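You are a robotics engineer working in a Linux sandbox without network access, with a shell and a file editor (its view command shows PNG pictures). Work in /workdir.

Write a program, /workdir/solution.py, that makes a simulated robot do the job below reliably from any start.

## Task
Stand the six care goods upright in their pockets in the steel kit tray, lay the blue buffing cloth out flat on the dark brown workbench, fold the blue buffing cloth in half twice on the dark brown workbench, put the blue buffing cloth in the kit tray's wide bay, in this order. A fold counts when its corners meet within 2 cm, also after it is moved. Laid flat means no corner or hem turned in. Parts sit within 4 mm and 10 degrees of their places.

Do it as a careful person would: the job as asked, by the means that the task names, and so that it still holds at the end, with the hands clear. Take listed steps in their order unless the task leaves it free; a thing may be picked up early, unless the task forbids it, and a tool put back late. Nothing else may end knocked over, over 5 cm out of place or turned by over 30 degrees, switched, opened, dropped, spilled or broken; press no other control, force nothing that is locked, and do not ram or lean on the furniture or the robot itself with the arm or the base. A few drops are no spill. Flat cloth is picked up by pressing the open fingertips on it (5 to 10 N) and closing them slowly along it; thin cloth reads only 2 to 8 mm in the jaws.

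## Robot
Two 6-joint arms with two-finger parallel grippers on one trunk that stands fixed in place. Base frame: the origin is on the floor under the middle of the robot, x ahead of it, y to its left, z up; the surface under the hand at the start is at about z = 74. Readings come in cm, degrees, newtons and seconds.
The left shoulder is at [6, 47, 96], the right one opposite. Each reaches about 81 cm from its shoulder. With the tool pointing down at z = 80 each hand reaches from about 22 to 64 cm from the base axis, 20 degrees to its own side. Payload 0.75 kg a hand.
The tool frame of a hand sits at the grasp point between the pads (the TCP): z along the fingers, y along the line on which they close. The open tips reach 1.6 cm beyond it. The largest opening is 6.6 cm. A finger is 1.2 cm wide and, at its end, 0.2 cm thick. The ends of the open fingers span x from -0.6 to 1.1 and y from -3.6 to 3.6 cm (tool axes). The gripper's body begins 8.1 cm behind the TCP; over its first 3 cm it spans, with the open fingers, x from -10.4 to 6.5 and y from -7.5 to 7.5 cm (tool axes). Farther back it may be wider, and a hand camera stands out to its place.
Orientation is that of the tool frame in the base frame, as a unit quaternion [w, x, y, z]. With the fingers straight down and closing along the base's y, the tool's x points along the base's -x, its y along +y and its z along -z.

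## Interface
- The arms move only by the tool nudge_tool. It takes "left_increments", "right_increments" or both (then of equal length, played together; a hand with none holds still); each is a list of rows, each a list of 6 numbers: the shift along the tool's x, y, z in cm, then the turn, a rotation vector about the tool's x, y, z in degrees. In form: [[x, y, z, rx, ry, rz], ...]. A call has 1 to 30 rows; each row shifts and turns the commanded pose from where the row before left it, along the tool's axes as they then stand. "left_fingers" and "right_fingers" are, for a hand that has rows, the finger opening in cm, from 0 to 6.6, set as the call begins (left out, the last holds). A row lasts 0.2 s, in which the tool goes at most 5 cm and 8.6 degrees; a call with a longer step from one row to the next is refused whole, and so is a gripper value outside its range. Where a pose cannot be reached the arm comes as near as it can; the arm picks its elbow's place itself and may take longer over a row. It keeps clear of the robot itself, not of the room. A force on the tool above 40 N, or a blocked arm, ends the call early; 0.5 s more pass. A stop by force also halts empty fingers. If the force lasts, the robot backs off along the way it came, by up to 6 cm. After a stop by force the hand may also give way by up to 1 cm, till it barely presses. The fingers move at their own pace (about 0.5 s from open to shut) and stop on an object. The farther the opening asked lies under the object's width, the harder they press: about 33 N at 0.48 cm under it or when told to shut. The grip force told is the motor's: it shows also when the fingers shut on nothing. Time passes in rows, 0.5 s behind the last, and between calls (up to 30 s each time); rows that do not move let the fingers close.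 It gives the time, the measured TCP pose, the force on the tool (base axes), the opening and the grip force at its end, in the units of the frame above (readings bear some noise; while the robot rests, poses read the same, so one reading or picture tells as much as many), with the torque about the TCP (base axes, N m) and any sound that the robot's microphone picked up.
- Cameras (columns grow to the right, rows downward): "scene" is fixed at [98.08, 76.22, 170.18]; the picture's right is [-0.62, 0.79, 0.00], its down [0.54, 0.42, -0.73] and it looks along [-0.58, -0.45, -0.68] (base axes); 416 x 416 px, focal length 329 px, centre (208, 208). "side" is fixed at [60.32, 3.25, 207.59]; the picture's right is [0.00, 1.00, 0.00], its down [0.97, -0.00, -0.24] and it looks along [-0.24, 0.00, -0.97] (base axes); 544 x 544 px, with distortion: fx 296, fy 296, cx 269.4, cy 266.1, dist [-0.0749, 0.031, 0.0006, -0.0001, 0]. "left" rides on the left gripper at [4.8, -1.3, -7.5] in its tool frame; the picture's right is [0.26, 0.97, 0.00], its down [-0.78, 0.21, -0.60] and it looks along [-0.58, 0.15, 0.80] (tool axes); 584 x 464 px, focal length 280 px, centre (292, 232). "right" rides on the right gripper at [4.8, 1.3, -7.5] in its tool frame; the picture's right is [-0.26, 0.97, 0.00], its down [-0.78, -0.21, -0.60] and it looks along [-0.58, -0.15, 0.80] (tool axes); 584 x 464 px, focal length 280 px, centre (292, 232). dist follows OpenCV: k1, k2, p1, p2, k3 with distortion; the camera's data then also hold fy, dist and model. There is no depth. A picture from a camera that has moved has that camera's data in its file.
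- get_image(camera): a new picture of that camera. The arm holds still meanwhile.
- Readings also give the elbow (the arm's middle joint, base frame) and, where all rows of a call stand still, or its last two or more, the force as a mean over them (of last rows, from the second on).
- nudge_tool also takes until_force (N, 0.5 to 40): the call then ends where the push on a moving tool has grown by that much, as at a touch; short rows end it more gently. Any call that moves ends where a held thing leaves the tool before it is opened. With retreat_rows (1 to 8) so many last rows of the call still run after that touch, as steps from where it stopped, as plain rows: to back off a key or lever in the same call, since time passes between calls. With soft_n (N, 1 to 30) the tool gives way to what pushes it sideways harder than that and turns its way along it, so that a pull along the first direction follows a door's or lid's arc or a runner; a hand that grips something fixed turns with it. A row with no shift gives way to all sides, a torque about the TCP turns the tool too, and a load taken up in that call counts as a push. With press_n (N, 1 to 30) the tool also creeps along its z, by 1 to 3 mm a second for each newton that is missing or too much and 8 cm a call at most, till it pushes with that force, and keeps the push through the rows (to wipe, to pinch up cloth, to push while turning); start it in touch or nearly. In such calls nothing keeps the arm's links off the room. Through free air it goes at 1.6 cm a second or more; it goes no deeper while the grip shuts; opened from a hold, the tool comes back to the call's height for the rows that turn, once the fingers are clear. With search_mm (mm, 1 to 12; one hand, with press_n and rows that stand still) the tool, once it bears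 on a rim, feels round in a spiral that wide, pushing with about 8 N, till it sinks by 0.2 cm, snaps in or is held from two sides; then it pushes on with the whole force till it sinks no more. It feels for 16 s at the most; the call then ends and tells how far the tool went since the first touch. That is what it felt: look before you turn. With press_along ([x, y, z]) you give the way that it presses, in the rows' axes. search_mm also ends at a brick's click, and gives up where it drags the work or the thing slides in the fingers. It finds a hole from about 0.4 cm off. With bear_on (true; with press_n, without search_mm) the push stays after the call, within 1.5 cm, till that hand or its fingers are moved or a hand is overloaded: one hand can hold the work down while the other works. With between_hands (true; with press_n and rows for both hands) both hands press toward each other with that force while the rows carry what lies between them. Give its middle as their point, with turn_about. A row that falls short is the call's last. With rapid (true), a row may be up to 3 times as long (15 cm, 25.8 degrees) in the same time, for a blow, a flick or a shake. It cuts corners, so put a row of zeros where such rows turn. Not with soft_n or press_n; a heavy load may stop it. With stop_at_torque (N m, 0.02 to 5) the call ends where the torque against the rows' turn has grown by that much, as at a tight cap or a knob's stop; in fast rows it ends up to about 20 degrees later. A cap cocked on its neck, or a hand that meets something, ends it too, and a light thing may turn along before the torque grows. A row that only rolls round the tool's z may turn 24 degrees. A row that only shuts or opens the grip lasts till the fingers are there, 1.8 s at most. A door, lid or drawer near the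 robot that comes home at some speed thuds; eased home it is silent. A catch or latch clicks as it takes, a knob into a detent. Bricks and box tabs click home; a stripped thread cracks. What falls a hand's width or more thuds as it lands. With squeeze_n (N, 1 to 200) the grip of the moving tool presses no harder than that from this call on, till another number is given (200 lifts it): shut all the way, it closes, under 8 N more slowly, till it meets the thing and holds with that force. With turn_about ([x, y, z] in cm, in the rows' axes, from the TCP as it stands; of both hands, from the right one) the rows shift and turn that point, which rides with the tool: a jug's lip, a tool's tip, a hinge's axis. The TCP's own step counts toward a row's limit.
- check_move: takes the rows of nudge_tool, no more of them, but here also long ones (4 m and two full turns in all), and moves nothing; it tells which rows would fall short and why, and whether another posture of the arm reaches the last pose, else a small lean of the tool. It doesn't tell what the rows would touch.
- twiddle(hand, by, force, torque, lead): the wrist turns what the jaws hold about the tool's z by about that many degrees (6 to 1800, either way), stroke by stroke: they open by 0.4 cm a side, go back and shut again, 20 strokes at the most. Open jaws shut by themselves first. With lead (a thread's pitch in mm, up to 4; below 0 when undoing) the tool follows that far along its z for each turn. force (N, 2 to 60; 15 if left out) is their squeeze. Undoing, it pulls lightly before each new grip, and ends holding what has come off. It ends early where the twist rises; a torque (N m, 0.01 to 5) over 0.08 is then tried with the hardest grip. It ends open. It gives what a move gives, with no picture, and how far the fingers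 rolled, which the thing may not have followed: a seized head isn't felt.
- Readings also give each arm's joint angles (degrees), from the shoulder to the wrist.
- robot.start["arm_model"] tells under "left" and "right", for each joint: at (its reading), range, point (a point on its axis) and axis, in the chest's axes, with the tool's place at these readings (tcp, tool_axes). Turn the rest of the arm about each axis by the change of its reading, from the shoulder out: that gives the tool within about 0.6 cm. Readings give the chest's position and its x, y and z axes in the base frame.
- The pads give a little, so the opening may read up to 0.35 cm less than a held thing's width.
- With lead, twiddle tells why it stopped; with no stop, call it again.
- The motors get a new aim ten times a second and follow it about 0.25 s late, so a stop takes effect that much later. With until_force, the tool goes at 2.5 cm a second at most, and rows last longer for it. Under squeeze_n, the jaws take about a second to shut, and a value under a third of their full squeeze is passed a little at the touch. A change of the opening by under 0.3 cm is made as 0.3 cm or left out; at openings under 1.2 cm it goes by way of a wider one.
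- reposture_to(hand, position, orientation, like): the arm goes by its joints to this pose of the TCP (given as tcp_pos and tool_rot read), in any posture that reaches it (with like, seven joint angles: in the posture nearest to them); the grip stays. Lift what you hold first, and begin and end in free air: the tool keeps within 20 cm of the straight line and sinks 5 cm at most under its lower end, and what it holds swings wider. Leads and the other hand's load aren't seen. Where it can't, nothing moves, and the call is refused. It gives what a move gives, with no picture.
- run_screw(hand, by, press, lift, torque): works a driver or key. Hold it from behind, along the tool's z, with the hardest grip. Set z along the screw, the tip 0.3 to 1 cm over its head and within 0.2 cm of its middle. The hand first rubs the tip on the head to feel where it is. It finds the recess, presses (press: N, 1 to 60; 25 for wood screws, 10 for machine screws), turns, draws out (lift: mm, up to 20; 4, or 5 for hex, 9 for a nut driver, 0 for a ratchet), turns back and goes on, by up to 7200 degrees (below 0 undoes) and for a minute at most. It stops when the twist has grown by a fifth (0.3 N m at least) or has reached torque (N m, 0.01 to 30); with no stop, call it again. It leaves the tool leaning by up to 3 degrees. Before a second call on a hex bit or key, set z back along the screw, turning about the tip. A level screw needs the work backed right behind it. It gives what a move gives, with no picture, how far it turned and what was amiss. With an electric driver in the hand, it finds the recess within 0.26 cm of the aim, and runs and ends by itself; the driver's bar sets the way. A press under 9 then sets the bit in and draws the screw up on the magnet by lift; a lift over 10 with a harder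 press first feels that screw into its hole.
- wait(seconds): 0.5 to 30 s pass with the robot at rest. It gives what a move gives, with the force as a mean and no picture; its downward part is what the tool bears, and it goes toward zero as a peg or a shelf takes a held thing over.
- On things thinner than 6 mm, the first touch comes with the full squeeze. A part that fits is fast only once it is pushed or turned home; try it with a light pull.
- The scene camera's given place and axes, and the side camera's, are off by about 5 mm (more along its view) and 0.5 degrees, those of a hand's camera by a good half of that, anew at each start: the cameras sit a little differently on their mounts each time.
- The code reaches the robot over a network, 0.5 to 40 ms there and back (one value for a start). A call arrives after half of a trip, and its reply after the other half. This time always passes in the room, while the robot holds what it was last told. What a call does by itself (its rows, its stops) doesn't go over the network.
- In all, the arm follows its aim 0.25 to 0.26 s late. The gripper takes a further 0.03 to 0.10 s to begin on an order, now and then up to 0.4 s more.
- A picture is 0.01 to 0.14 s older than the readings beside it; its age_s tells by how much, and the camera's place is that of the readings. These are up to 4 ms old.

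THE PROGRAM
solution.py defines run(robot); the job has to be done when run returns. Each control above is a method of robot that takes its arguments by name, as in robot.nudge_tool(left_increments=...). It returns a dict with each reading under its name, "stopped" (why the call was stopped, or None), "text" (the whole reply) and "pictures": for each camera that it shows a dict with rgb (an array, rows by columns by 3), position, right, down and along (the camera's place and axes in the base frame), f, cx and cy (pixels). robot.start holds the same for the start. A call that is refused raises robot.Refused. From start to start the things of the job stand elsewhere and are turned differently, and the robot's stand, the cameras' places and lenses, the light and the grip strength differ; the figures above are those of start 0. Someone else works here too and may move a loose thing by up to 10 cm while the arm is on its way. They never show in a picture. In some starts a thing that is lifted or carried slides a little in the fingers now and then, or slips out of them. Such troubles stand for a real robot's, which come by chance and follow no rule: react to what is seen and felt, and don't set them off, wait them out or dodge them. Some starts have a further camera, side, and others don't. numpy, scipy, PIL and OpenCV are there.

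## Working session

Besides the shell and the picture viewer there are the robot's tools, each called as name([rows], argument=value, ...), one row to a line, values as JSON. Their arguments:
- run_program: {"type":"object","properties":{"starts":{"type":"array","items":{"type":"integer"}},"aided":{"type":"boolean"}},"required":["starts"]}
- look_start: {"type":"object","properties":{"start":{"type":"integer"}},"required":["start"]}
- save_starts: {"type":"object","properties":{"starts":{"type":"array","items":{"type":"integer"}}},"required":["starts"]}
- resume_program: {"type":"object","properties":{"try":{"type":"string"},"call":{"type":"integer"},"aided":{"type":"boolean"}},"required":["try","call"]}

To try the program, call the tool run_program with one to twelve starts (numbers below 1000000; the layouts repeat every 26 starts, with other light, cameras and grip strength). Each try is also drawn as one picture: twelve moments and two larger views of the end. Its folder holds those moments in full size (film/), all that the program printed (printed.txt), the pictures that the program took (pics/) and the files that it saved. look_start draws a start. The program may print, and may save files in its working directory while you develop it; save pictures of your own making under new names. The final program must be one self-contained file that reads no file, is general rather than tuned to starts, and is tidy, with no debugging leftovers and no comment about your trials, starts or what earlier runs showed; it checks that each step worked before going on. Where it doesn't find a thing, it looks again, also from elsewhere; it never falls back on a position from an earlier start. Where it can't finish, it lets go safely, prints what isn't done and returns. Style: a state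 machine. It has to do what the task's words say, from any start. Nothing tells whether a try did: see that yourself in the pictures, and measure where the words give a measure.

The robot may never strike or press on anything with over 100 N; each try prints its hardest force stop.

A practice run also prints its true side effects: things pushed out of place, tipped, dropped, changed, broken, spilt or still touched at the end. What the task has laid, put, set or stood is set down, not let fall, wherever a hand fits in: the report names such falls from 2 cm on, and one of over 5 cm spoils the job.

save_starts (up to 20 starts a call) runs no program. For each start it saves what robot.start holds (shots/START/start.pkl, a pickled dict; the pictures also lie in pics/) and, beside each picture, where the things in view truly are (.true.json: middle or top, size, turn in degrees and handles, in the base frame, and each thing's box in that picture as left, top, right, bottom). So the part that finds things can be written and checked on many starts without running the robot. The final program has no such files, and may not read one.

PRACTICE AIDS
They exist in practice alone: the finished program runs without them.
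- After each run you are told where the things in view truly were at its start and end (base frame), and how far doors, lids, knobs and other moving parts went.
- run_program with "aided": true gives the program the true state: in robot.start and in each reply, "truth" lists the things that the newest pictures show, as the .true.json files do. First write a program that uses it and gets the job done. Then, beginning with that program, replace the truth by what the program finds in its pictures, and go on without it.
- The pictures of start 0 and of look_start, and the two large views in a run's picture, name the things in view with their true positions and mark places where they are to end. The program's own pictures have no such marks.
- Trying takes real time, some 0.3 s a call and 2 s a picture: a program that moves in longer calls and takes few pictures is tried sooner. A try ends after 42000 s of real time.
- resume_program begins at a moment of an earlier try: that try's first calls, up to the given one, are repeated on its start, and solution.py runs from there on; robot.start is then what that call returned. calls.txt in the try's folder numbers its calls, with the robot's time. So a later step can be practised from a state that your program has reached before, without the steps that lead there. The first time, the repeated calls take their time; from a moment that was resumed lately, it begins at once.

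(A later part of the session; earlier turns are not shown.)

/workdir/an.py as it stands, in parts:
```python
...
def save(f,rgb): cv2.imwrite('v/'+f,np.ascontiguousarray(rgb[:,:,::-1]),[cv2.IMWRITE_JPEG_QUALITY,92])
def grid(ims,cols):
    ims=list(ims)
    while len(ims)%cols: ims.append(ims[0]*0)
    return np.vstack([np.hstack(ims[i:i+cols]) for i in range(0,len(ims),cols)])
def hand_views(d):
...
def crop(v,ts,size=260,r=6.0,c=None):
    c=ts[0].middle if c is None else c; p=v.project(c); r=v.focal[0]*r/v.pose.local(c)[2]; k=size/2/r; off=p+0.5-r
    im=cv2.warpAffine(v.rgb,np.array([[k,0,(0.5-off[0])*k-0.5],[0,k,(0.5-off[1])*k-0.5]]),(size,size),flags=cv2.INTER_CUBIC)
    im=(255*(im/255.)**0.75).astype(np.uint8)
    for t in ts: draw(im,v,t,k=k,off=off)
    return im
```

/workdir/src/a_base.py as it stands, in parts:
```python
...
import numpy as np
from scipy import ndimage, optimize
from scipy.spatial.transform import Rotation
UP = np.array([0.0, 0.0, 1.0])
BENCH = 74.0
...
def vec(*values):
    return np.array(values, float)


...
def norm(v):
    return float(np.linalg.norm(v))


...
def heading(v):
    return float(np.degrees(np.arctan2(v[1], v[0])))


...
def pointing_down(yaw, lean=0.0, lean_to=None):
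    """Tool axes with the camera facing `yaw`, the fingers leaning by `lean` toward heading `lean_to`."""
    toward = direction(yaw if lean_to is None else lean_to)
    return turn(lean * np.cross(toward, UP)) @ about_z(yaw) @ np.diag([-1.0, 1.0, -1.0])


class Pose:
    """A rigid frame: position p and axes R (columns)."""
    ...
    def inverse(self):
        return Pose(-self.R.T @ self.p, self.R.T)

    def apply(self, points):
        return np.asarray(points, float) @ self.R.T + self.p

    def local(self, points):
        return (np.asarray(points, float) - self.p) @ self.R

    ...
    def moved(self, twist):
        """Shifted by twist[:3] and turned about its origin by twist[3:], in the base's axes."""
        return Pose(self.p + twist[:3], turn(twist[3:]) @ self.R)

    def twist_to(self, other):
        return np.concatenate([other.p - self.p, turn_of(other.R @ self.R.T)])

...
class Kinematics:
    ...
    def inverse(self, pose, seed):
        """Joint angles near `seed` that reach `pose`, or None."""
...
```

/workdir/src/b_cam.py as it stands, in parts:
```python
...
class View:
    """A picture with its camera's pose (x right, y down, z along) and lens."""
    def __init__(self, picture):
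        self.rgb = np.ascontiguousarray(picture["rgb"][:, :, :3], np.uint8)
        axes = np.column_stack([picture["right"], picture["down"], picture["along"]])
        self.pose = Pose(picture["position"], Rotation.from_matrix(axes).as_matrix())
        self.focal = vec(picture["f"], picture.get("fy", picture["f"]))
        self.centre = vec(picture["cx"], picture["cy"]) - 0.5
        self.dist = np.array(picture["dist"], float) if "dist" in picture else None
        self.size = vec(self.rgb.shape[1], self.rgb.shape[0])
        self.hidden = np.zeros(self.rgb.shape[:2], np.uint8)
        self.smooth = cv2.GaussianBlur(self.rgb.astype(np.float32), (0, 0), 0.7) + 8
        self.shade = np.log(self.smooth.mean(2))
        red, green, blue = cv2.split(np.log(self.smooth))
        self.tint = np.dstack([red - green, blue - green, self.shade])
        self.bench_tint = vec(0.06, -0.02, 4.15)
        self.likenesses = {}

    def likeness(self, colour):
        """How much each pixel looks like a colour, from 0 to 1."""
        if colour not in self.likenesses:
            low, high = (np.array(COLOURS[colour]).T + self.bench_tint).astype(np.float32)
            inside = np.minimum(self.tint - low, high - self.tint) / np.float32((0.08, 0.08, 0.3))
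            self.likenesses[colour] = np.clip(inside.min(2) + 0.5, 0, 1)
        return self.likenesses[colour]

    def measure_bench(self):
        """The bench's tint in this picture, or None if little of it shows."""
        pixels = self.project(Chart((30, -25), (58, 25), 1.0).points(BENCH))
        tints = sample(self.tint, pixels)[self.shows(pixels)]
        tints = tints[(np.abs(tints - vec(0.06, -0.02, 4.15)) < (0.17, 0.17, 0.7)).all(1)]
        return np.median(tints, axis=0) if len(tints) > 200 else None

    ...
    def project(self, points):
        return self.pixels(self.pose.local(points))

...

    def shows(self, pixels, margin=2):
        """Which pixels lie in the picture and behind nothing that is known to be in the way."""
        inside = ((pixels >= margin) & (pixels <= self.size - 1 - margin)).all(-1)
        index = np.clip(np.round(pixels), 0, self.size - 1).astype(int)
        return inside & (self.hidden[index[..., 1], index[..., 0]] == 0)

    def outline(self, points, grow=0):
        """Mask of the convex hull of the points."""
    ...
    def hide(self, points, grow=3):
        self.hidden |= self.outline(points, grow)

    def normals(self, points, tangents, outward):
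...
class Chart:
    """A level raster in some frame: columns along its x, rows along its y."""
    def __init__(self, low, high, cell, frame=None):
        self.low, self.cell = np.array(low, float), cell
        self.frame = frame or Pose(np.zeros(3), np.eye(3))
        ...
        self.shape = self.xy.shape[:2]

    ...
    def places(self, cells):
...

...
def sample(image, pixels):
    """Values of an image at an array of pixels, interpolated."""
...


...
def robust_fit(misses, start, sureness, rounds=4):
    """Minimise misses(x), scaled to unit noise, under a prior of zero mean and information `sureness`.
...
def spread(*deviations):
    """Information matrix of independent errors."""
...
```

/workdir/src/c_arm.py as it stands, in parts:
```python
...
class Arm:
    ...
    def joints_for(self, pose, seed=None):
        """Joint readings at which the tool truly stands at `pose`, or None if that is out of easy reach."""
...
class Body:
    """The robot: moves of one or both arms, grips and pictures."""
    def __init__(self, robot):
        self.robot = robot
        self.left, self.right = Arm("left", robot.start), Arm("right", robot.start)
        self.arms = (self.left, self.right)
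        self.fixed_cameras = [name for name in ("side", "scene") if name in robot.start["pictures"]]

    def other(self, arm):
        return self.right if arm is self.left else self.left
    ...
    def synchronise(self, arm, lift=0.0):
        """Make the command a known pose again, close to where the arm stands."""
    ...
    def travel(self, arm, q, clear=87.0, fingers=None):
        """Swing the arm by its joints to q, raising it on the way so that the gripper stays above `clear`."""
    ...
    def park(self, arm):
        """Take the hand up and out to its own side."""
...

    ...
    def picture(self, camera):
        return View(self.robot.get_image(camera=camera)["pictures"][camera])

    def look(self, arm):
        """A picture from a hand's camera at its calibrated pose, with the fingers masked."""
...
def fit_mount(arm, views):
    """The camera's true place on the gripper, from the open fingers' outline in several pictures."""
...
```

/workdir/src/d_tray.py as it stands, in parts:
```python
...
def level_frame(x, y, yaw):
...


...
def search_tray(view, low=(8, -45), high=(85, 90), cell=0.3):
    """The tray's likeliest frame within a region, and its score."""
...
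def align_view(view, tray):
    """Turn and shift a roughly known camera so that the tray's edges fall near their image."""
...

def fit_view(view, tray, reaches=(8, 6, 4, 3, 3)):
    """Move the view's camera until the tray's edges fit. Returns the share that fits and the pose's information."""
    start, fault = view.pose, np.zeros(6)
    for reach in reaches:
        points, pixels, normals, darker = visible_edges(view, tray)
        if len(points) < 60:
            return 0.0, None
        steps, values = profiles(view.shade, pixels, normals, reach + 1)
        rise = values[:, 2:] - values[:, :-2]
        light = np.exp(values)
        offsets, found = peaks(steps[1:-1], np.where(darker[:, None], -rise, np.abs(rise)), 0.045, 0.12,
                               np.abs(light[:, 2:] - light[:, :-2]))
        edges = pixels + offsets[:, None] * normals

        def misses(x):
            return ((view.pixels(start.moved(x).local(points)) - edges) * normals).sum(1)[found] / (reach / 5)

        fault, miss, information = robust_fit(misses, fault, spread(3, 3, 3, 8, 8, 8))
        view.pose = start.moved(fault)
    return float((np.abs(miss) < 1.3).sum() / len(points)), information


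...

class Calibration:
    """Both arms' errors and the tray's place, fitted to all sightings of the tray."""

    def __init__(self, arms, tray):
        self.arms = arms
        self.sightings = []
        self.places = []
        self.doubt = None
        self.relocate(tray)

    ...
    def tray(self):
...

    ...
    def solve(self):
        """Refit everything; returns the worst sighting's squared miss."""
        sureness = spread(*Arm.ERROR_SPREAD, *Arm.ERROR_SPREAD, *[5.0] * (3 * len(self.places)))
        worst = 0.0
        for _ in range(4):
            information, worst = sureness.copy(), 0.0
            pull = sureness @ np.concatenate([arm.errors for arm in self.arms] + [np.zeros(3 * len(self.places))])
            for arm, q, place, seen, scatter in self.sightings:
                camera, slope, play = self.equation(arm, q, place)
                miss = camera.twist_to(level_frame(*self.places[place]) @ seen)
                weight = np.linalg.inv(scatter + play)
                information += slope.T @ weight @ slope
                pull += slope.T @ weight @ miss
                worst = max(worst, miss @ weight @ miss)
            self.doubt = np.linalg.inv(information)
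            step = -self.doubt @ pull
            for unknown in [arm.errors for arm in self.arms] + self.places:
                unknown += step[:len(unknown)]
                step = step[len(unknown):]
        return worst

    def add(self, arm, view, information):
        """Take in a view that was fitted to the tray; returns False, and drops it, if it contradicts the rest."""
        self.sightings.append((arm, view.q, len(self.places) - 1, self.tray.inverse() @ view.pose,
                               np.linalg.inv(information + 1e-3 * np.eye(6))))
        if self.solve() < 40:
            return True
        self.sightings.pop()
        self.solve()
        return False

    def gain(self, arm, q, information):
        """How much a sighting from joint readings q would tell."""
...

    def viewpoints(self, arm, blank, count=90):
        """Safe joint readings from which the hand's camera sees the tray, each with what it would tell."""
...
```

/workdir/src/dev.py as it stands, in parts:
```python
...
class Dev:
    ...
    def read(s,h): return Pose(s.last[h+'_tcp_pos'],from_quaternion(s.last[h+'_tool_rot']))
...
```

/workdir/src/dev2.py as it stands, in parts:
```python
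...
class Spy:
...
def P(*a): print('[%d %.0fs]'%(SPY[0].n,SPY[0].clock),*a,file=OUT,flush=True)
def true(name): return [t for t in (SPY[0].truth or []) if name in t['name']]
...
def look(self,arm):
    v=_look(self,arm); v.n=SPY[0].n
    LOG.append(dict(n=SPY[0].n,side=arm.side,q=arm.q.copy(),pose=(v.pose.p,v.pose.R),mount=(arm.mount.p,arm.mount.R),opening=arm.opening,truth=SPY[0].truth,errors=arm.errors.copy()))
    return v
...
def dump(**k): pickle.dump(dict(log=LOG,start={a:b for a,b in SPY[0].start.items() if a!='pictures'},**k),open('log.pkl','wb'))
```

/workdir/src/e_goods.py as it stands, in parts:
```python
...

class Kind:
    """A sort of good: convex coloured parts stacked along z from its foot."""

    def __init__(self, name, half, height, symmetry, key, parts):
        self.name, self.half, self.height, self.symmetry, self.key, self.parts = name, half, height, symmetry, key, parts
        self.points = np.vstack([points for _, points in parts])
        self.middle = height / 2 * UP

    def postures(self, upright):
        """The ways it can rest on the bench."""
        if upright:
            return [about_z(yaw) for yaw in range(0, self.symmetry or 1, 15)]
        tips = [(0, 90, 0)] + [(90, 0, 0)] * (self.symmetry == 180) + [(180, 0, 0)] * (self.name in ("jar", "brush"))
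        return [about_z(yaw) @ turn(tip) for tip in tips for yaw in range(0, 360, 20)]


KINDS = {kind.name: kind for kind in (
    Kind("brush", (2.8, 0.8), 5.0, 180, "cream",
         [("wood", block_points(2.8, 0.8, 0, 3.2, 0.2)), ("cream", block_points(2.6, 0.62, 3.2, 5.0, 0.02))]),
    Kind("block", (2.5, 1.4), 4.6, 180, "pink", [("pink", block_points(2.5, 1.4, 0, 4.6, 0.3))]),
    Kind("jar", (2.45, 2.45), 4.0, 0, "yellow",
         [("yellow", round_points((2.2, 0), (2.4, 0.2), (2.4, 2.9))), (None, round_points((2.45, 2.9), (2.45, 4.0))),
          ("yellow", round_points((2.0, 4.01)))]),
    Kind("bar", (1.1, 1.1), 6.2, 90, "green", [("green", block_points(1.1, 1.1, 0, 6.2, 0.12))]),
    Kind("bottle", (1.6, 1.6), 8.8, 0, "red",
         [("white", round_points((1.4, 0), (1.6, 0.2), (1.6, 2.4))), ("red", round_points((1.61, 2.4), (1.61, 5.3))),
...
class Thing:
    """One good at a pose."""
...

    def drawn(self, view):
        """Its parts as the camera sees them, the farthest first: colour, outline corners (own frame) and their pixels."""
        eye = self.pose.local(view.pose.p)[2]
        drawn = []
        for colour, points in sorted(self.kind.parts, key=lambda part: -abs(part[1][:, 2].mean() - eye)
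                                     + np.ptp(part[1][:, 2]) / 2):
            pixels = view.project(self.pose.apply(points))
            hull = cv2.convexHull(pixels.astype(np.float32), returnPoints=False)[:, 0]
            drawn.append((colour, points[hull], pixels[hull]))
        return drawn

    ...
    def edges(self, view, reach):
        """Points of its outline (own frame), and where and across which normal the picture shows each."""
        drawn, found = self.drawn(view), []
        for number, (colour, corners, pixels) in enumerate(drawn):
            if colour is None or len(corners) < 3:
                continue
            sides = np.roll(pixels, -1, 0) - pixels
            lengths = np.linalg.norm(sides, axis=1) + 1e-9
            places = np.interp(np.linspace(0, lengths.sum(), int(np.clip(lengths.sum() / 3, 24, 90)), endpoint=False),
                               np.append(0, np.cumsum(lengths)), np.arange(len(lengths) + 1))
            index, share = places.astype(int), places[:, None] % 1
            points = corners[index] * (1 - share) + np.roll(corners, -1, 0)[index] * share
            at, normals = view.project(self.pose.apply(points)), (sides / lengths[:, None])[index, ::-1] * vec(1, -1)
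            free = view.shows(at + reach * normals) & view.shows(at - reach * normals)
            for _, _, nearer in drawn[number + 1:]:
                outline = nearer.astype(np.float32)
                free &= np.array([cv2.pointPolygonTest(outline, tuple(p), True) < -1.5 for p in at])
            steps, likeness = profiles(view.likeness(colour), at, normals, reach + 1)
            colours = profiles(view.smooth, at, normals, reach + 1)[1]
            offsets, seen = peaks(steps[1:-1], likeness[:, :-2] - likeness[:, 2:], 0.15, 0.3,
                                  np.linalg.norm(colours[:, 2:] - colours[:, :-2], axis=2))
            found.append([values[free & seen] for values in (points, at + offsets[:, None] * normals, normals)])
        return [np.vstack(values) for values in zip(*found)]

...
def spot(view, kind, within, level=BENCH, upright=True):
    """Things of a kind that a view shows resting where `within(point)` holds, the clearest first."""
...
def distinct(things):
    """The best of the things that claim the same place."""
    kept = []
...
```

```bash
cd /workdir && python3 - <<'E'
s=open('src/b_cam.py').read()
s=s.replace('''        self.likenesses = {}
''','''        self.likenesses = {}
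        self.blockers = []
''')
s=s.replace('''        self.hidden |= self.outline(points, grow)
''','''        """Note a convex body that stands in the way."""
        self.hidden = self.hidden | self.outline(points, grow)
        self.blockers = self.blockers + [spatial.ConvexHull(points).equations]

    def covered(self, points):
        """Which points lie behind one of the bodies that are known to be in the way."""
        covered = np.zeros(len(points), bool)
        for faces in self.blockers:
            outside = faces[:, :3] @ self.pose.p + faces[:, 3]
            rate = (points - self.pose.p) @ faces[:, :3].T + 1e-9
            enters = np.where(rate < 0, -outside / rate, 0).max(1)
            covered |= enters < np.where(rate > 0, -outside / rate, 1).min(1).clip(None, 1)
        return covered
''')
s=s.replace('''    def shows(self, pixels, margin=2):
        """Which pixels lie in the picture and behind nothing that is known to be in the way."""
        inside = ((pixels >= margin) & (pixels <= self.size - 1 - margin)).all(-1)
        index = np.clip(np.round(pixels), 0, self.size - 1).astype(int)
        return inside & (''','''    def frames(self, pixels, margin=2):
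        return ((pixels >= margin) & (pixels <= self.size - 1 - margin)).all(-1)

    def shows(self, pixels, margin=2):
        """Which pixels lie in the picture and behind nothing that is known to be in the way."""
        index = np.clip(np.round(pixels), 0, self.size - 1).astype(int)
        return self.frames(pixels, margin) & (''')
open('src/b_cam.py','w').write(s)
s=open('src/a_base.py').read()
s=s.replace("from scipy import ndimage, optimize","from scipy import ndimage, optimize, spatial")
open('src/a_base.py','w').write(s)
s=open('src/e_goods.py').read()
s=s.replace('''            at, normals = view.project(self.pose.apply(points)), (sides / lengths[:, None])[index, ::-1] * vec(1, -1)
            free = view.shows(at + reach * normals) & view.shows(at - reach * normals)
''','''            world, normals = self.pose.apply(points), (sides / lengths[:, None])[index, ::-1] * vec(1, -1)
            at = view.project(world)
            aside = normals @ view.pose.R[:, :2].T * (4 * view.pose.local(world)[:, 2:] / view.focal[0])
            free = view.frames(at, reach + 2) & ~view.covered(world + aside) & ~view.covered(world - aside)
''')
s=s.replace('''    def __init__(self, name, half, height, symmetry, key, parts):
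        self.name, self.half, self.height, self.symmetry, self.key, self.parts = name, half, height, symmetry, key, parts
''','''    def __init__(self, name, size, grip, symmetry, key, parts):
        self.name, self.size, self.grip, self.symmetry, self.key, self.parts = name, vec(*size), grip, symmetry, key, parts
''').replace("self.middle = height / 2 * UP","self.middle = size[2] / 2 * UP")
s=s.replace('"brush", (2.8, 0.8), 5.0,','"brush", (5.6, 1.6, 5.0), 3.3,').replace('"block", (2.5, 1.4), 4.6,','"block", (5.0, 2.8, 4.6), 3.5,').replace('"jar", (2.45, 2.45), 4.0,','"jar", (4.9, 4.9, 4.0), 3.4,').replace('"bar", (1.1, 1.1), 6.2,','"bar", (2.2, 2.2, 6.2), 4.8,').replace('"bottle", (1.6, 1.6), 8.8,','"bottle", (3.2, 3.2, 8.8), 4.4,')
s=s.replace('''    def drawn(self, view):''','''    def distances(self, points):
        """How far each point is from its body."""
        return solid_distances(self.pose.local(points) - self.kind.middle, self.kind.size / 2, not self.kind.symmetry)

    def drawn(self, view):''')
s=s.replace('''class Kind:''','''def solid_distances(points, half, round_about_z=False):
    """Signed distances from a box or cylinder about the origin."""
    beyond = np.abs(points) - half
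    if round_about_z:
        beyond = np.column_stack([np.hypot(points[:, 0], points[:, 1]) - half[0], beyond[:, 2]])
    return np.linalg.norm(np.maximum(beyond, 0), axis=1) + np.minimum(beyond.max(1), 0)


class Kind:''')
open('src/e_goods.py','w').write(s)

s=open('src/d_tray.py').read()
s=s.replace('''def fit_view(view, tray, reaches=(8, 6, 4, 3, 3)):''','''def fit_view(view, tray, sureness=spread(3, 3, 3, 8, 8, 8), reaches=(8, 6, 4, 3, 3)):''').replace("robust_fit(misses, fault, spread(3, 3, 3, 8, 8, 8))","robust_fit(misses, fault, sureness)").replace("if len(points) < 60:","if len(points) < 30:")
a=s.index('class Calibration')
s=s[:a]+'''# ---------------------------------------------------------------- the bench

BENCH_CHART = Chart((14, -70), (90, 85), 0.2)


def bench_grain(view):
    """The bench's mottle on the chart as a view shows it, and where the bench is bare."""
    points = BENCH_CHART.points(BENCH)
    pixels = view.project(points)
    steep = view.pose.p[2] - BENCH > 0.55 * np.linalg.norm(points - view.pose.p, axis=2)
    plain = cv2.GaussianBlur(sample(view.likeness("bench"), pixels), (0, 0), 1.5) > 0.6
    bare = cv2.erode((plain & steep & view.shows(pixels)).astype(np.float32), np.ones((5, 5)))
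    shade = sample(view.shade, pixels)
    fine, coarse = (cv2.GaussianBlur(shade * bare, (0, 0), width) / (cv2.GaussianBlur(bare, (0, 0), width) + 1e-4)
                    for width in (1.5, 6))
    return np.clip(fine - coarse, -0.08, 0.08) * bare, bare


def fit_to_bench(view, grain):
    """Move the view's camera until the bench's mottle matches the known one. Returns the matches and their information."""
    start, fault, half = view.pose, np.zeros(6), 18
    for reach, noises in ((30, (30, 10, 4)), (8, (3, 1.5)), (4, (1.0,))):
        own, bare = bench_grain(view)
        cells, shifts = [], []
        for row in range(half + reach, BENCH_CHART.shape[0] - half - reach, half):
            for column in range(half + reach, BENCH_CHART.shape[1] - half - reach, half):
                around = lambda image, size: image[row - size:row + size + 1, column - size:column + size + 1]
                if around(bare, half).mean() < 0.8 or (around(grain, half) != 0).mean() < 0.7:
                    continue
                scores = cv2.matchTemplate(around(grain, half + reach), around(own, half), cv2.TM_CCOEFF_NORMED)
                _, best, _, (x, y) = cv2.minMaxLoc(scores[1:-1, 1:-1])
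                if best > 0.55:
                    lines = np.array([scores[y + 1, x:x + 3], scores[y:y + 3, x + 1]])
                    finer = (lines[:, 2] - lines[:, 0]) / (2 * np.maximum(2 * best - lines[:, 0] - lines[:, 2], 1e-4))
                    cells.append((column, row))
                    shifts.append(vec(x, y) + 1 - reach + np.clip(finer, -1, 1))
        if len(cells) < 10:
            return 0, None
        on_bench = lambda cells: np.column_stack([BENCH_CHART.places(cells), np.full(len(cells), BENCH)])
        pixels, points = view.project(on_bench(cells)), on_bench(np.add(cells, shifts))
        for noise in noises:
            misses = lambda x: (view.pixels(start.moved(x).local(points)) - pixels).ravel() / noise
            fault, miss, information = robust_fit(misses, fault, spread(2, 2, 2, 5, 5, 5))
        view.pose = start.moved(fault)
    return int((np.hypot(*miss.reshape(-1, 2).T) < 1.5).sum()), information


# ---------------------------------------------------------------- calibration

'''+s[a:]
s=s.replace('''        self.places = []
''','''        self.places = [np.zeros(3)]
''').replace('''*[5.0] * (3 * len(self.places)))''','''*[1e-3] * 3, *[5.0] * (3 * len(self.places) - 3))''')
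s=s.replace('''    """Both arms' errors and the tray's place, fitted to all sightings of the tray."""''','''    """Both arms' errors and the tray's place, fitted to all sightings. Place 0 is the bench's, which stays put."""''')
s=s.replace('''    def add(self, arm, view, information):
        """Take in a view that was fitted to the tray; returns False, and drops it, if it contradicts the rest."""
        self.sightings.append((arm, view.q, len(self.places) - 1, self.tray.inverse() @ view.pose,
''','''    def add(self, arm, view, information, of_tray=True):
        """Take in a view that was fitted to the tray or the bench; drops it and returns False if it contradicts the rest."""
        place = len(self.places) - 1 if of_tray else 0
        self.sightings.append((arm, view.q, place, level_frame(*self.places[place]).inverse() @ view.pose,
''')
open('src/d_tray.py','w').write(s)

s=open('src/c_arm.py').read()
s=s.replace('''        return View(self.robot.get_image(camera=camera)["pictures"][camera])
''','''        view = View(self.robot.get_image(camera=camera)["pictures"][camera])
        tints = self.bench_tints.setdefault(camera, [])
        if len(tints) < 12:
            tints += [tint for tint in [view.measure_bench()] if tint is not None]
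        if tints:
            view.bench_tint = np.median(tints, axis=0)
        return view
''').replace('''if name in robot.start["pictures"]]
''','''if name in robot.start["pictures"]]
        self.bench_tints = {}
''')
open('src/c_arm.py','w').write(s)
s=open('src/dev2.py').read()
s=s.replace("errors=arm.errors.copy())","errors=arm.errors.copy(),tint=v.bench_tint)")
open('src/dev2.py','w').write(s)
s=open('an.py').read()
s=s.replace("v.e=e;","v.e=e; v.bench_tint=e.get('tint',v.bench_tint);")
open('an.py','w').write(s)
E
cat > exp/e6.py <<'E'
SURVEY=[(40,50,106,10,20),(42,20,106,-25,20),(40,8,108,-90,10),(34,8,108,-150,-15)]
RIGHT=[(40,-12,104,45,0),(36,-25,102,-40,-10),(48,-2,104,130,-10),(44,-4,100,30,30),(34,-18,106,-110,0),(46,-14,104,60,-25)]
def calibrate(body):
    for arm in body.arms: body.synchronise(arm)
    for arm in body.arms: body.park(arm)
    sc,T=max((search_tray(body.picture(c)) for c in body.fixed_cameras),key=lambda f:f[0])
    cal=Calibration(body.arms,T); P('tray',sc,cal.places[-1],true('steel')[0]['centre'],true('steel')[0]['yaw'])
    arm=body.left
    views=[body.look(arm)]
    options=cal.viewpoints(arm,views[0])
    for k in range(6):
        gains=[cal.gain(arm,*o) for o in options]; q,_=options.pop(int(np.argmax(gains)))
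        body.travel(arm,q); v=body.look(arm); views.append(v); pred=v.pose
        align_view(v,cal.tray); sh,info=fit_view(v,cal.tray); d=pred.twist_to(v.pose)
        ok=sh>0.6 and cal.add(arm,v,info)
        P(k,'share %.2f'%sh,ok,'chi %.1f'%cal.solve(),'miss',d)
    arm.mount=fit_mount(arm,views); P('mount',arm.given_mount.twist_to(arm.mount),'errors',arm.errors)
    total=0;count=0;things=[]
    for x,y,z,yaw,lean in SURVEY:
        q=arm.joints_for(Pose([x,y,z],pointing_down(yaw,lean)),np.zeros(6))
        if q is None: P('unreachable',x,y); continue
        body.travel(arm,q); v=body.look(arm)
        if np.ndim(total):
            pred=v.pose; n,info=fit_to_bench(v,total/np.maximum(count,1)); P('left on bench',n,pred.twist_to(v.pose)); v.pose=pred
        g,b=bench_grain(v); total=total+g; count=count+b
        for k in KINDS.values(): things+=spot(v,k,lambda p:20<p[0]<85 and -30<p[1]<75)
    grain=total/np.maximum(count,1); cv2.imwrite('grain.png',np.clip(128+grain*2000,0,255).astype(np.uint8))
    things=distinct(things)
    for t in things: P(t.kind.name,round(t.score,2),t.middle,round(heading(t.pose.R[:,0])))
    body.park(arm)
    arm=body.right; views=[]
    for x,y,z,yaw,lean in RIGHT:
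        q=arm.joints_for(Pose([x,y,z],pointing_down(yaw,lean)),np.zeros(6))
        if q is None: P('unreachable',x,y); continue
        body.travel(arm,q); v=body.look(arm); views.append(v); pred=v.pose
        n,info=fit_to_bench(v,grain); ok=n>=10 and cal.add(arm,v,info,False)
        P('right',n,ok,'chi %.1f'%cal.solve(),'miss',pred.twist_to(v.pose))
    arm.mount=fit_mount(arm,views); P('mount',arm.given_mount.twist_to(arm.mount),'errors',arm.errors)
    body.park(arm)
    P('tray',cal.places[-1])
    return cal,things
def run(robot):
    robot=Spy(robot); body=Body(robot); cal,things=calibrate(body); arm=body.left
    for t in things:
        if t.score<0.5: continue
        for yaw,lean,h in((0,0,9),(70,0,8),(-70,0,8),(0,30,7),(-25,45,7),(25,45,9)):
            R=pointing_down(yaw+heading(t.middle-arm.shoulder),lean); q=arm.joints_for(Pose(t.middle*vec(1,1,0)+vec(0,0,86)-R[:,2]*lean/10,R),np.zeros(6))
            if q is not None: body.travel(arm,q,84); body.look(arm)
    dump(tray=cal.places[-1],things=[(t.kind.name,t.pose.p,t.pose.R,t.score) for t in things])
E
./mk.sh src/[a-e]_*.py src/dev2.py exp/e6.py
```

```text
(no output)
```

run_program(starts=[3,7,18], aided=true)

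```text
start 3: the program ran to its end; ended at 171 s after 94 calls; force stops 0; side effects: none; picture: runs/009_start3/film.png
truly, at the start (base frame, cm): steel kit tray middle [41.6, 50.3, 75.4], turned 177.0 degrees; polish bottle middle [72.2, 30.2, 78.4], turned -132.0 degrees; wax jar middle [66.9, 23.3, 76.0], turned -173.0 degrees; buffing bar middle [62.7, 61.3, 77.1], turned 64.0 degrees; buffing bar middle [54.7, 25.8, 77.1], turned 13.0 degrees; scouring block middle [67.2, 43.8, 76.3], turned -131.0 degrees; hand brush middle [61.5, 32.6, 76.5], turned -6.0 degrees; blue buffing cloth middle [41.3, 8.2, 76.2], its own corners [[43.1, 2.5, 74.2], [51.8, 2.3, 74.1], [44.2, 1.3, 76.5], [34.8, 19.5, 75.3]], 21% lying open; dark brown workbench top [60.0, -10.5, 74.0], turned -90.0 degrees; kit tray's wide bay top [38.1, 50.5, 74.4], turned 177.0 degrees; washer middle [70.8, -14.7, 76.0], turned -90.0 degrees; sleeve nut middle [72.8, -12.5, 76.3], turned 36.0 degrees
truly, at the end (base frame, cm): steel kit tray middle [41.6, 50.3, 75.4], turned 177.0 degrees; polish bottle middle [72.2, 30.2, 78.4], turned -132.0 degrees; wax jar middle [66.9, 23.3, 76.0], turned -173.0 degrees; buffing bar middle [62.7, 61.3, 77.1], turned 64.0 degrees; buffing bar middle [54.7, 25.8, 77.1], turned 13.0 degrees; scouring block middle [67.2, 43.8, 76.3], turned -131.0 degrees; hand brush middle [61.5, 32.6, 76.5], turned -6.0 degrees; blue buffing cloth middle [41.3, 8.2, 76.2], its own corners [[43.1, 2.5, 74.2], [51.8, 2.3, 74.1], [44.2, 1.3, 76.5], [34.8, 19.5, 75.3]], 21% lying open; dark brown workbench top [60.0, -10.5, 74.0], turned -90.0 degrees; kit tray's wide bay top [38.1, 50.5, 74.4], turned 177.0 degrees; sleeve nut middle [89.0, 22.6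, 93.5], turned -90.0 degrees; sleeve nut middle [89.0, 22.6, 82.7], turned -90.0 degrees; washer middle [89.9, 22.6, 93.0], turned -90.0 degrees; sleeve nut middle [88.9, 44.0, 93.5], turned -90.0 degrees; sleeve nut middle [88.9, 44.0, 82.7], turned -90.0 degrees; washer middle [89.9, 44.0, 93.0], turned -90.0 degrees

start 7: the program ran to its end; ended at 184 s after 110 calls; force stops 0; side effects: none; picture: runs/009_start7/film.png
truly, at the start (base frame, cm): steel kit tray middle [35.0, 27.9, 75.4], turned -92.0 degrees; polish bottle middle [57.7, 21.4, 78.4], turned -4.0 degrees; wax jar middle [65.7, 22.5, 76.0], turned -96.0 degrees; buffing bar middle [58.8, 30.7, 77.1], turned 55.0 degrees; buffing bar middle [58.3, 36.2, 77.1], turned 122.0 degrees; scouring block middle [53.2, 10.3, 76.3], turned 162.0 degrees; hand brush middle [45.3, 5.1, 76.5], turned 120.0 degrees; blue buffing cloth middle [41.9, -12.7, 76.6], its own corners [[42.3, -18.6, 74.1], [52.3, -20.7, 74.1], [43.9, -18.9, 76.9], [34.3, -8.2, 74.1]], 18% lying open; dark brown workbench top [55.0, -35.5, 74.0], turned -90.0 degrees; kit tray's wide bay top [34.9, 24.4, 74.4], turned -92.0 degrees
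truly, at the end (base frame, cm): steel kit tray middle [35.0, 27.9, 75.4], turned -92.0 degrees; polish bottle middle [57.7, 21.4, 78.4], turned -4.0 degrees; wax jar middle [65.7, 22.5, 76.0], turned -96.0 degrees; buffing bar middle [58.8, 30.7, 77.1], turned 55.0 degrees; buffing bar middle [58.3, 36.2, 77.1], turned 122.0 degrees; scouring block middle [53.2, 10.3, 76.3], turned 162.0 degrees; hand brush middle [45.3, 5.1, 76.5], turned 120.0 degrees; blue buffing cloth middle [41.9, -12.7, 76.6], its own corners [[42.3, -18.6, 74.1], [52.3, -20.7, 74.1], [43.9, -18.9, 76.9], [34.3, -8.2, 74.1]], 18% lying open; dark brown workbench top [55.0, -35.5, 74.0], turned -90.0 degrees; kit tray's wide bay top [34.9, 24.4, 74.4], turned -92.0 degrees; sleeve nut middle [83.9, 19.0, 93.5], turned -90.0 degrees; sleeve nut middle [83.9, 19.0, 82.7], turned -90.0 degrees; washer middle [84.9, 19.0, 93.0], turned -90.0 degrees; washer middle [84.9, 19.0, 83.0], turned -90.0 degrees; sleeve nut middle [91.6, 19.0, 101.1], turned -90.0 degrees; washer middle [92.0, 19.0, 100.2], turned -90.0 degrees

start 18: the program ran to its end; ended at 144 s after 81 calls; force stops 0; side effects: none; picture: runs/009_start18/film.png
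truly, at the start (base frame, cm): steel kit tray middle [40.3, 40.8, 75.4], turned -86.0 degrees; polish bottle middle [59.4, 44.7, 78.4], turned -26.0 degrees; wax jar middle [68.7, 23.3, 76.0], turned -82.0 degrees; buffing bar middle [68.2, 62.6, 77.1], turned 155.0 degrees; buffing bar middle [65.2, 57.6, 77.1], turned -5.0 degrees; scouring block middle [72.7, 46.2, 76.3], turned -35.0 degrees; hand brush middle [61.1, 25.0, 76.5], turned 36.0 degrees; blue buffing cloth middle [38.7, 10.0, 76.5], its own corners [[40.6, 3.9, 74.1], [50.3, 5.0, 74.1], [42.8, 3.8, 78.4], [26.4, 16.6, 74.2]], 18% lying open; dark brown workbench top [60.0, -10.5, 74.0], turned -90.0 degrees; kit tray's wide bay top [40.5, 37.3, 74.4], turned -86.0 degrees
truly, at the end (base frame, cm): steel kit tray middle [40.3, 40.8, 75.4], turned -86.0 degrees; polish bottle middle [59.4, 44.7, 78.4], turned -26.0 degrees; wax jar middle [68.7, 23.3, 76.0], turned -82.0 degrees; buffing bar middle [68.2, 62.6, 77.1], turned 155.0 degrees; buffing bar middle [65.2, 57.6, 77.1], turned -5.0 degrees; scouring block middle [72.7, 46.2, 76.3], turned -35.0 degrees; hand brush middle [61.1, 25.0, 76.5], turned 36.0 degrees; blue buffing cloth middle [38.7, 10.0, 76.5], its own corners [[40.6, 3.9, 74.1], [50.3, 5.0, 74.1], [42.8, 3.8, 78.4], [26.4, 16.6, 74.2]], 18% lying open; dark brown workbench top [60.0, -10.5, 74.0], turned -90.0 degrees; kit tray's wide bay top [40.5, 37.3, 74.4], turned -86.0 degrees; sleeve nut middle [89.0, 22.6, 93.5], turned -90.0 degrees; sleeve nut middle [88.9, 22.6, 82.7], turned -90.0 degrees; washer middle [89.9, 22.6, 93.0], turned -90.0 degrees; washer middle [89.9, 22.6, 83.0], turned -90.0 degrees; sleeve nut middle [88.9, 44.0, 93.5], turned -90.0 degrees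; washer middle [89.9, 44.0, 93.0], turned -90.0 degrees
```

```bash
cd /workdir && cat runs/009_start*/out.txt | cut -c1-200 | grep -v share
```

```text
[6 9s] tray 0.6504895646298136 [ 40.1  42.  -87. ] [40.3, 40.8, 75.4] -86.0
[21 54s] mount [-0.37  0.16 -0.16  0.08  0.11  0.04] errors [-0.   -0.13  0.07  1.25 -1.76  1.69 -0.43  0.12 -0.03  0.09  0.29 -0.02 -0.   -0.    0.15 -0.01  0.02]
[25 58s] left on bench 10 [-0.14  0.09 -0.84  0.48 -1.03  0.33]
[27 62s] left on bench 50 [-0.07 -0.35  0.04 -0.03 -0.12  0.33]
[29 64s] left on bench 48 [-0.14 -0.51  0.22  0.17  0.18  0.11]
[29 64s] block 0.95 [72.85 45.   76.3 ] 145
[29 64s] brush 0.87 [61.53 24.36 76.49] 36
[29 64s] bar 0.86 [69.02 62.13 77.1 ] 59
[29 64s] bottle 0.85 [60.03 44.24 78.4 ] -1
[29 64s] bar 0.84 [65.96 57.28 77.1 ] 36
[29 64s] jar 0.82 [68.8  22.26 76.  ] 2
[29 64s] bottle 0.33 [63.88 47.02 78.4 ] 15
[29 64s] jar 0.3 [65.19 22.21 76.  ] -8
[29 64s] bottle 0.27 [56.41 44.77 78.4 ] 16
[29 64s] bottle 0.27 [55.97 40.83 78.4 ] -15
[29 64s] jar 0.26 [65.41 25.39 76.  ] 1
[32 76s] right 99 True chi 14.4 miss [ 0.   -1.11  0.21  2.42  1.35  2.23]
[34 79s] right 45 True chi 14.4 miss [-0.31 -0.21  0.41  1.01 -0.25  1.02]
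[34 79s] unreachable 48 -2
[36 83s] right 46 True chi 26.0 miss [-0.14  1.23 -0.58 -1.06 -0.72 -0.28]
[38 88s] right 31 True chi 27.6 miss [ 0.29 -0.47  0.38  0.62  0.61  0.51]
[38 88s] unreachable 46 -14
[38 88s] mount [ 0.06  0.1   0.16 -0.18  0.12  0.33] errors [-0.83  0.44 -0.58  2.96 -0.32 -3.4   0.25 -0.19  0.39 -0.2  -0.11 -0.02 -0.25 -0.67  0.51 -0.14 -0.41]
[39 92s] tray [ 40.87  40.43 -86.43]
[6 10s] tray 0.7187012017210421 [ 41.   49.2 177. ] [41.6, 50.3, 75.4] 177.0
[22 59s] mount [-0.11  0.03  0.21 -0.05 -0.06  0.12] errors [ 0.03 -0.67  0.11 -2.38  2.25 -0.42 -0.14  0.03  0.25 -0.04 -0.29  0.01  0.   -0.    0.04  0.22  0.55]
[26 65s] left on bench 9 [-0.52  0.31 -0.67  0.33 -0.85 -0.58]
[28 68s] left on bench 52 [-0.03 -0.35  0.25  0.31  0.14  0.66]
[30 71s] left on bench 52 [ 0.16 -0.13  0.09 -0.07  0.44 -0.24]
[30 71s] block 0.96 [66.46 44.49 76.3 ] 49
[30 71s] bar 0.95 [54.09 26.4  77.1 ] 14
[30 71s] bar 0.91 [62.18 62.31 77.1 ] 59
[30 71s] brush 0.89 [60.82 33.36 76.5 ] 174
[30 71s] jar 0.89 [66.17 24.04 76.  ] -3
[30 71s] bottle 0.82 [71.74 30.93 78.4 ] -1
[30 71s] bottle 0.35 [66.34 29.58 78.4 ] -7
[30 71s] bottle 0.35 [66.18 32.97 78.4 ] -15
[30 71s] jar 0.34 [69.8  24.17 76.  ] 8
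[30 71s] jar 0.33 [62.61 26.6  76.  ] 4
[33 83s] right 93 True chi 5.5 miss [-0.45  0.44  0.13 -0.29 -1.3   0.25]
[35 86s] right 44 True chi 5.5 miss [-0.76 -0.1   0.1   0.44 -0.46  0.58]
[35 86s] unreachable 48 -2
[37 90s] right 50 True chi 5.5 miss [ 0.08  0.23 -0.   -0.36  0.63 -0.19]
[39 94s] right 34 True chi 5.5 miss [ 0.    0.28  0.14  0.26 -0.23  0.44]
[39 94s] unreachable 46 -14
[39 94s] mount [ 0.03 -0.14  0.03  0.18  0.09 -0.14] errors [ 0.38 -0.08 -0.31 -0.64 -0.37 -0.4   0.11 -0.33  0.08 -0.03  0.16  0.04 -0.45  0.46  0.19 -0.36 -0.25]
[40 99s] tray [ 40.86  51.01 177.54]
[6 10s] tray 0.7044842633758023 [ 34.4  27.3 -90. ] [35.0, 27.9, 75.4] -92.0
[20 44s] mount [-0.19 -0.19 -0.09  0.15  0.11 -0.09] errors [-0.   -0.11  0.37 -0.59 -0.93 -1.26 -0.25 -0.16 -0.    0.18  0.06  0.04 -0.   -0.    0.43  0.31  0.14]
[24 50s] left on bench 0 [0. 0. 0. 0. 0. 0.]
[26 53s] left on bench 39 [ 0.02 -0.18  0.09  0.36 -0.08  0.08]
[28 56s] left on bench 50 [ 0.01 -0.23  0.11  0.33  0.03  0.05]
[28 56s] bar 0.97 [58.59 36.51 77.1 ] 33
[28 56s] bar 0.95 [59.11 30.96 77.1 ] 56
[28 56s] block 0.95 [53.36 10.4  76.3 ] 162
[28 56s] brush 0.88 [45.48  5.21 76.5 ] 121
[28 56s] jar 0.87 [65.95 22.83 76.  ] 6
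[28 56s] bottle 0.83 [58.11 21.65 78.4 ] 6
[28 56s] bottle 0.51 [54.86 25.54 78.4 ] -7
[28 56s] jar 0.34 [62.47 25.51 76.  ] 6
[28 56s] jar 0.34 [69.5  22.93 76.  ] -18
[28 56s] bottle 0.28 [54.91 21.68 78.4 ] 13
[28 56s] bottle 0.26 [61.52 21.9  78.4 ] -2
[31 67s] right 69 True chi 5.0 miss [ 0.6  -0.02 -0.25  1.8   1.06  0.29]
[33 71s] right 33 True chi 5.0 miss [-0.56 -0.58 -0.27  0.05 -0.68  0.31]
[33 71s] unreachable 48 -2
[35 74s] right 47 True chi 5.0 miss [ 0.07  0.02 -0.26  0.2  -0.12 -0.42]
[37 79s] right 29 True chi 5.0 miss [-0.45 -0.36  0.15  0.29 -0.45  0.3 ]
[37 79s] unreachable 46 -14
[37 79s] mount [-0.37 -0.16  0.21 -0.18 -0.03  0.18] errors [-0.39 -0.02 -0.09  1.82 -0.29 -0.51 -0.36 -0.21  0.23 -0.18 -0.15  0.01  0.15 -0.19 -0.16  0.02 -0.02]
[38 83s] tray [ 35.15  28.05 -91.28]
```

```bash
cd /workdir && cat > t.py <<'E'
from an import *
ims={k:[] for k in KINDS}
for d in('009_start3','009_start7','009_start18'):
    L,V=hand_views(d)
    for name,p,R,sc in L['things']:
        if sc<0.6: continue
        c=[]
        for v in V[15:]:
            t=Thing(KINDS[name],Pose(p,R)); px=v.project(t.points)
            if v.frames(px).all() and v.shows(px).mean()>0.7 and v.pose.local(t.middle)[2]<22:
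                t.fit(v,np.eye(3),(1,1,1,1,1,10)); t.fit(v,np.eye(3),(1,1,1,1,1,10),0.4); c.append((v.pose.local(t.middle)[2],crop(v,[t],340,max(t.kind.size)*0.62+0.5),t.score))
        c.sort(key=lambda c:c[0]); ims[name]+=[x[1] for x in c[:1]+c[-1:]]; print(name,[round(x[2],2) for x in c])
save('a.jpg',grid(sum([(ims[k]+[ims[k][0]*0]*5)[:5] for k in ('bottle','jar','brush','block')],[]),5))
E
python3 t.py
```

```text
block [0.97]
bar [0.98, 0.98, 0.97]
bar [0.98, 0.97, 0.98]
brush [0.88, 0.92, 0.91, 0.77, 0.8]
jar [0.92]
bottle [0.87, 0.83, 0.73, 0.88]
bar [0.94, 0.98, 0.97, 0.98, 0.97, 0.97, 0.93, 0.97]
bar [0.97, 0.98, 0.97, 0.97, 0.95, 0.98, 0.92, 0.97, 0.94, 0.86]
block [0.97, 0.97]
brush [0.91, 0.92, 0.93]
jar [0.93, 0.93, 0.92]
bottle [0.9, 0.92, 0.91, 0.87, 0.91, 0.91, 0.82, 0.93, 0.94, 0.93]
block []
brush []
bar [0.94, 0.79, 0.82]
bottle [0.91, 0.89, 0.84]
bar [0.81]
jar [0.8, 0.91]
```

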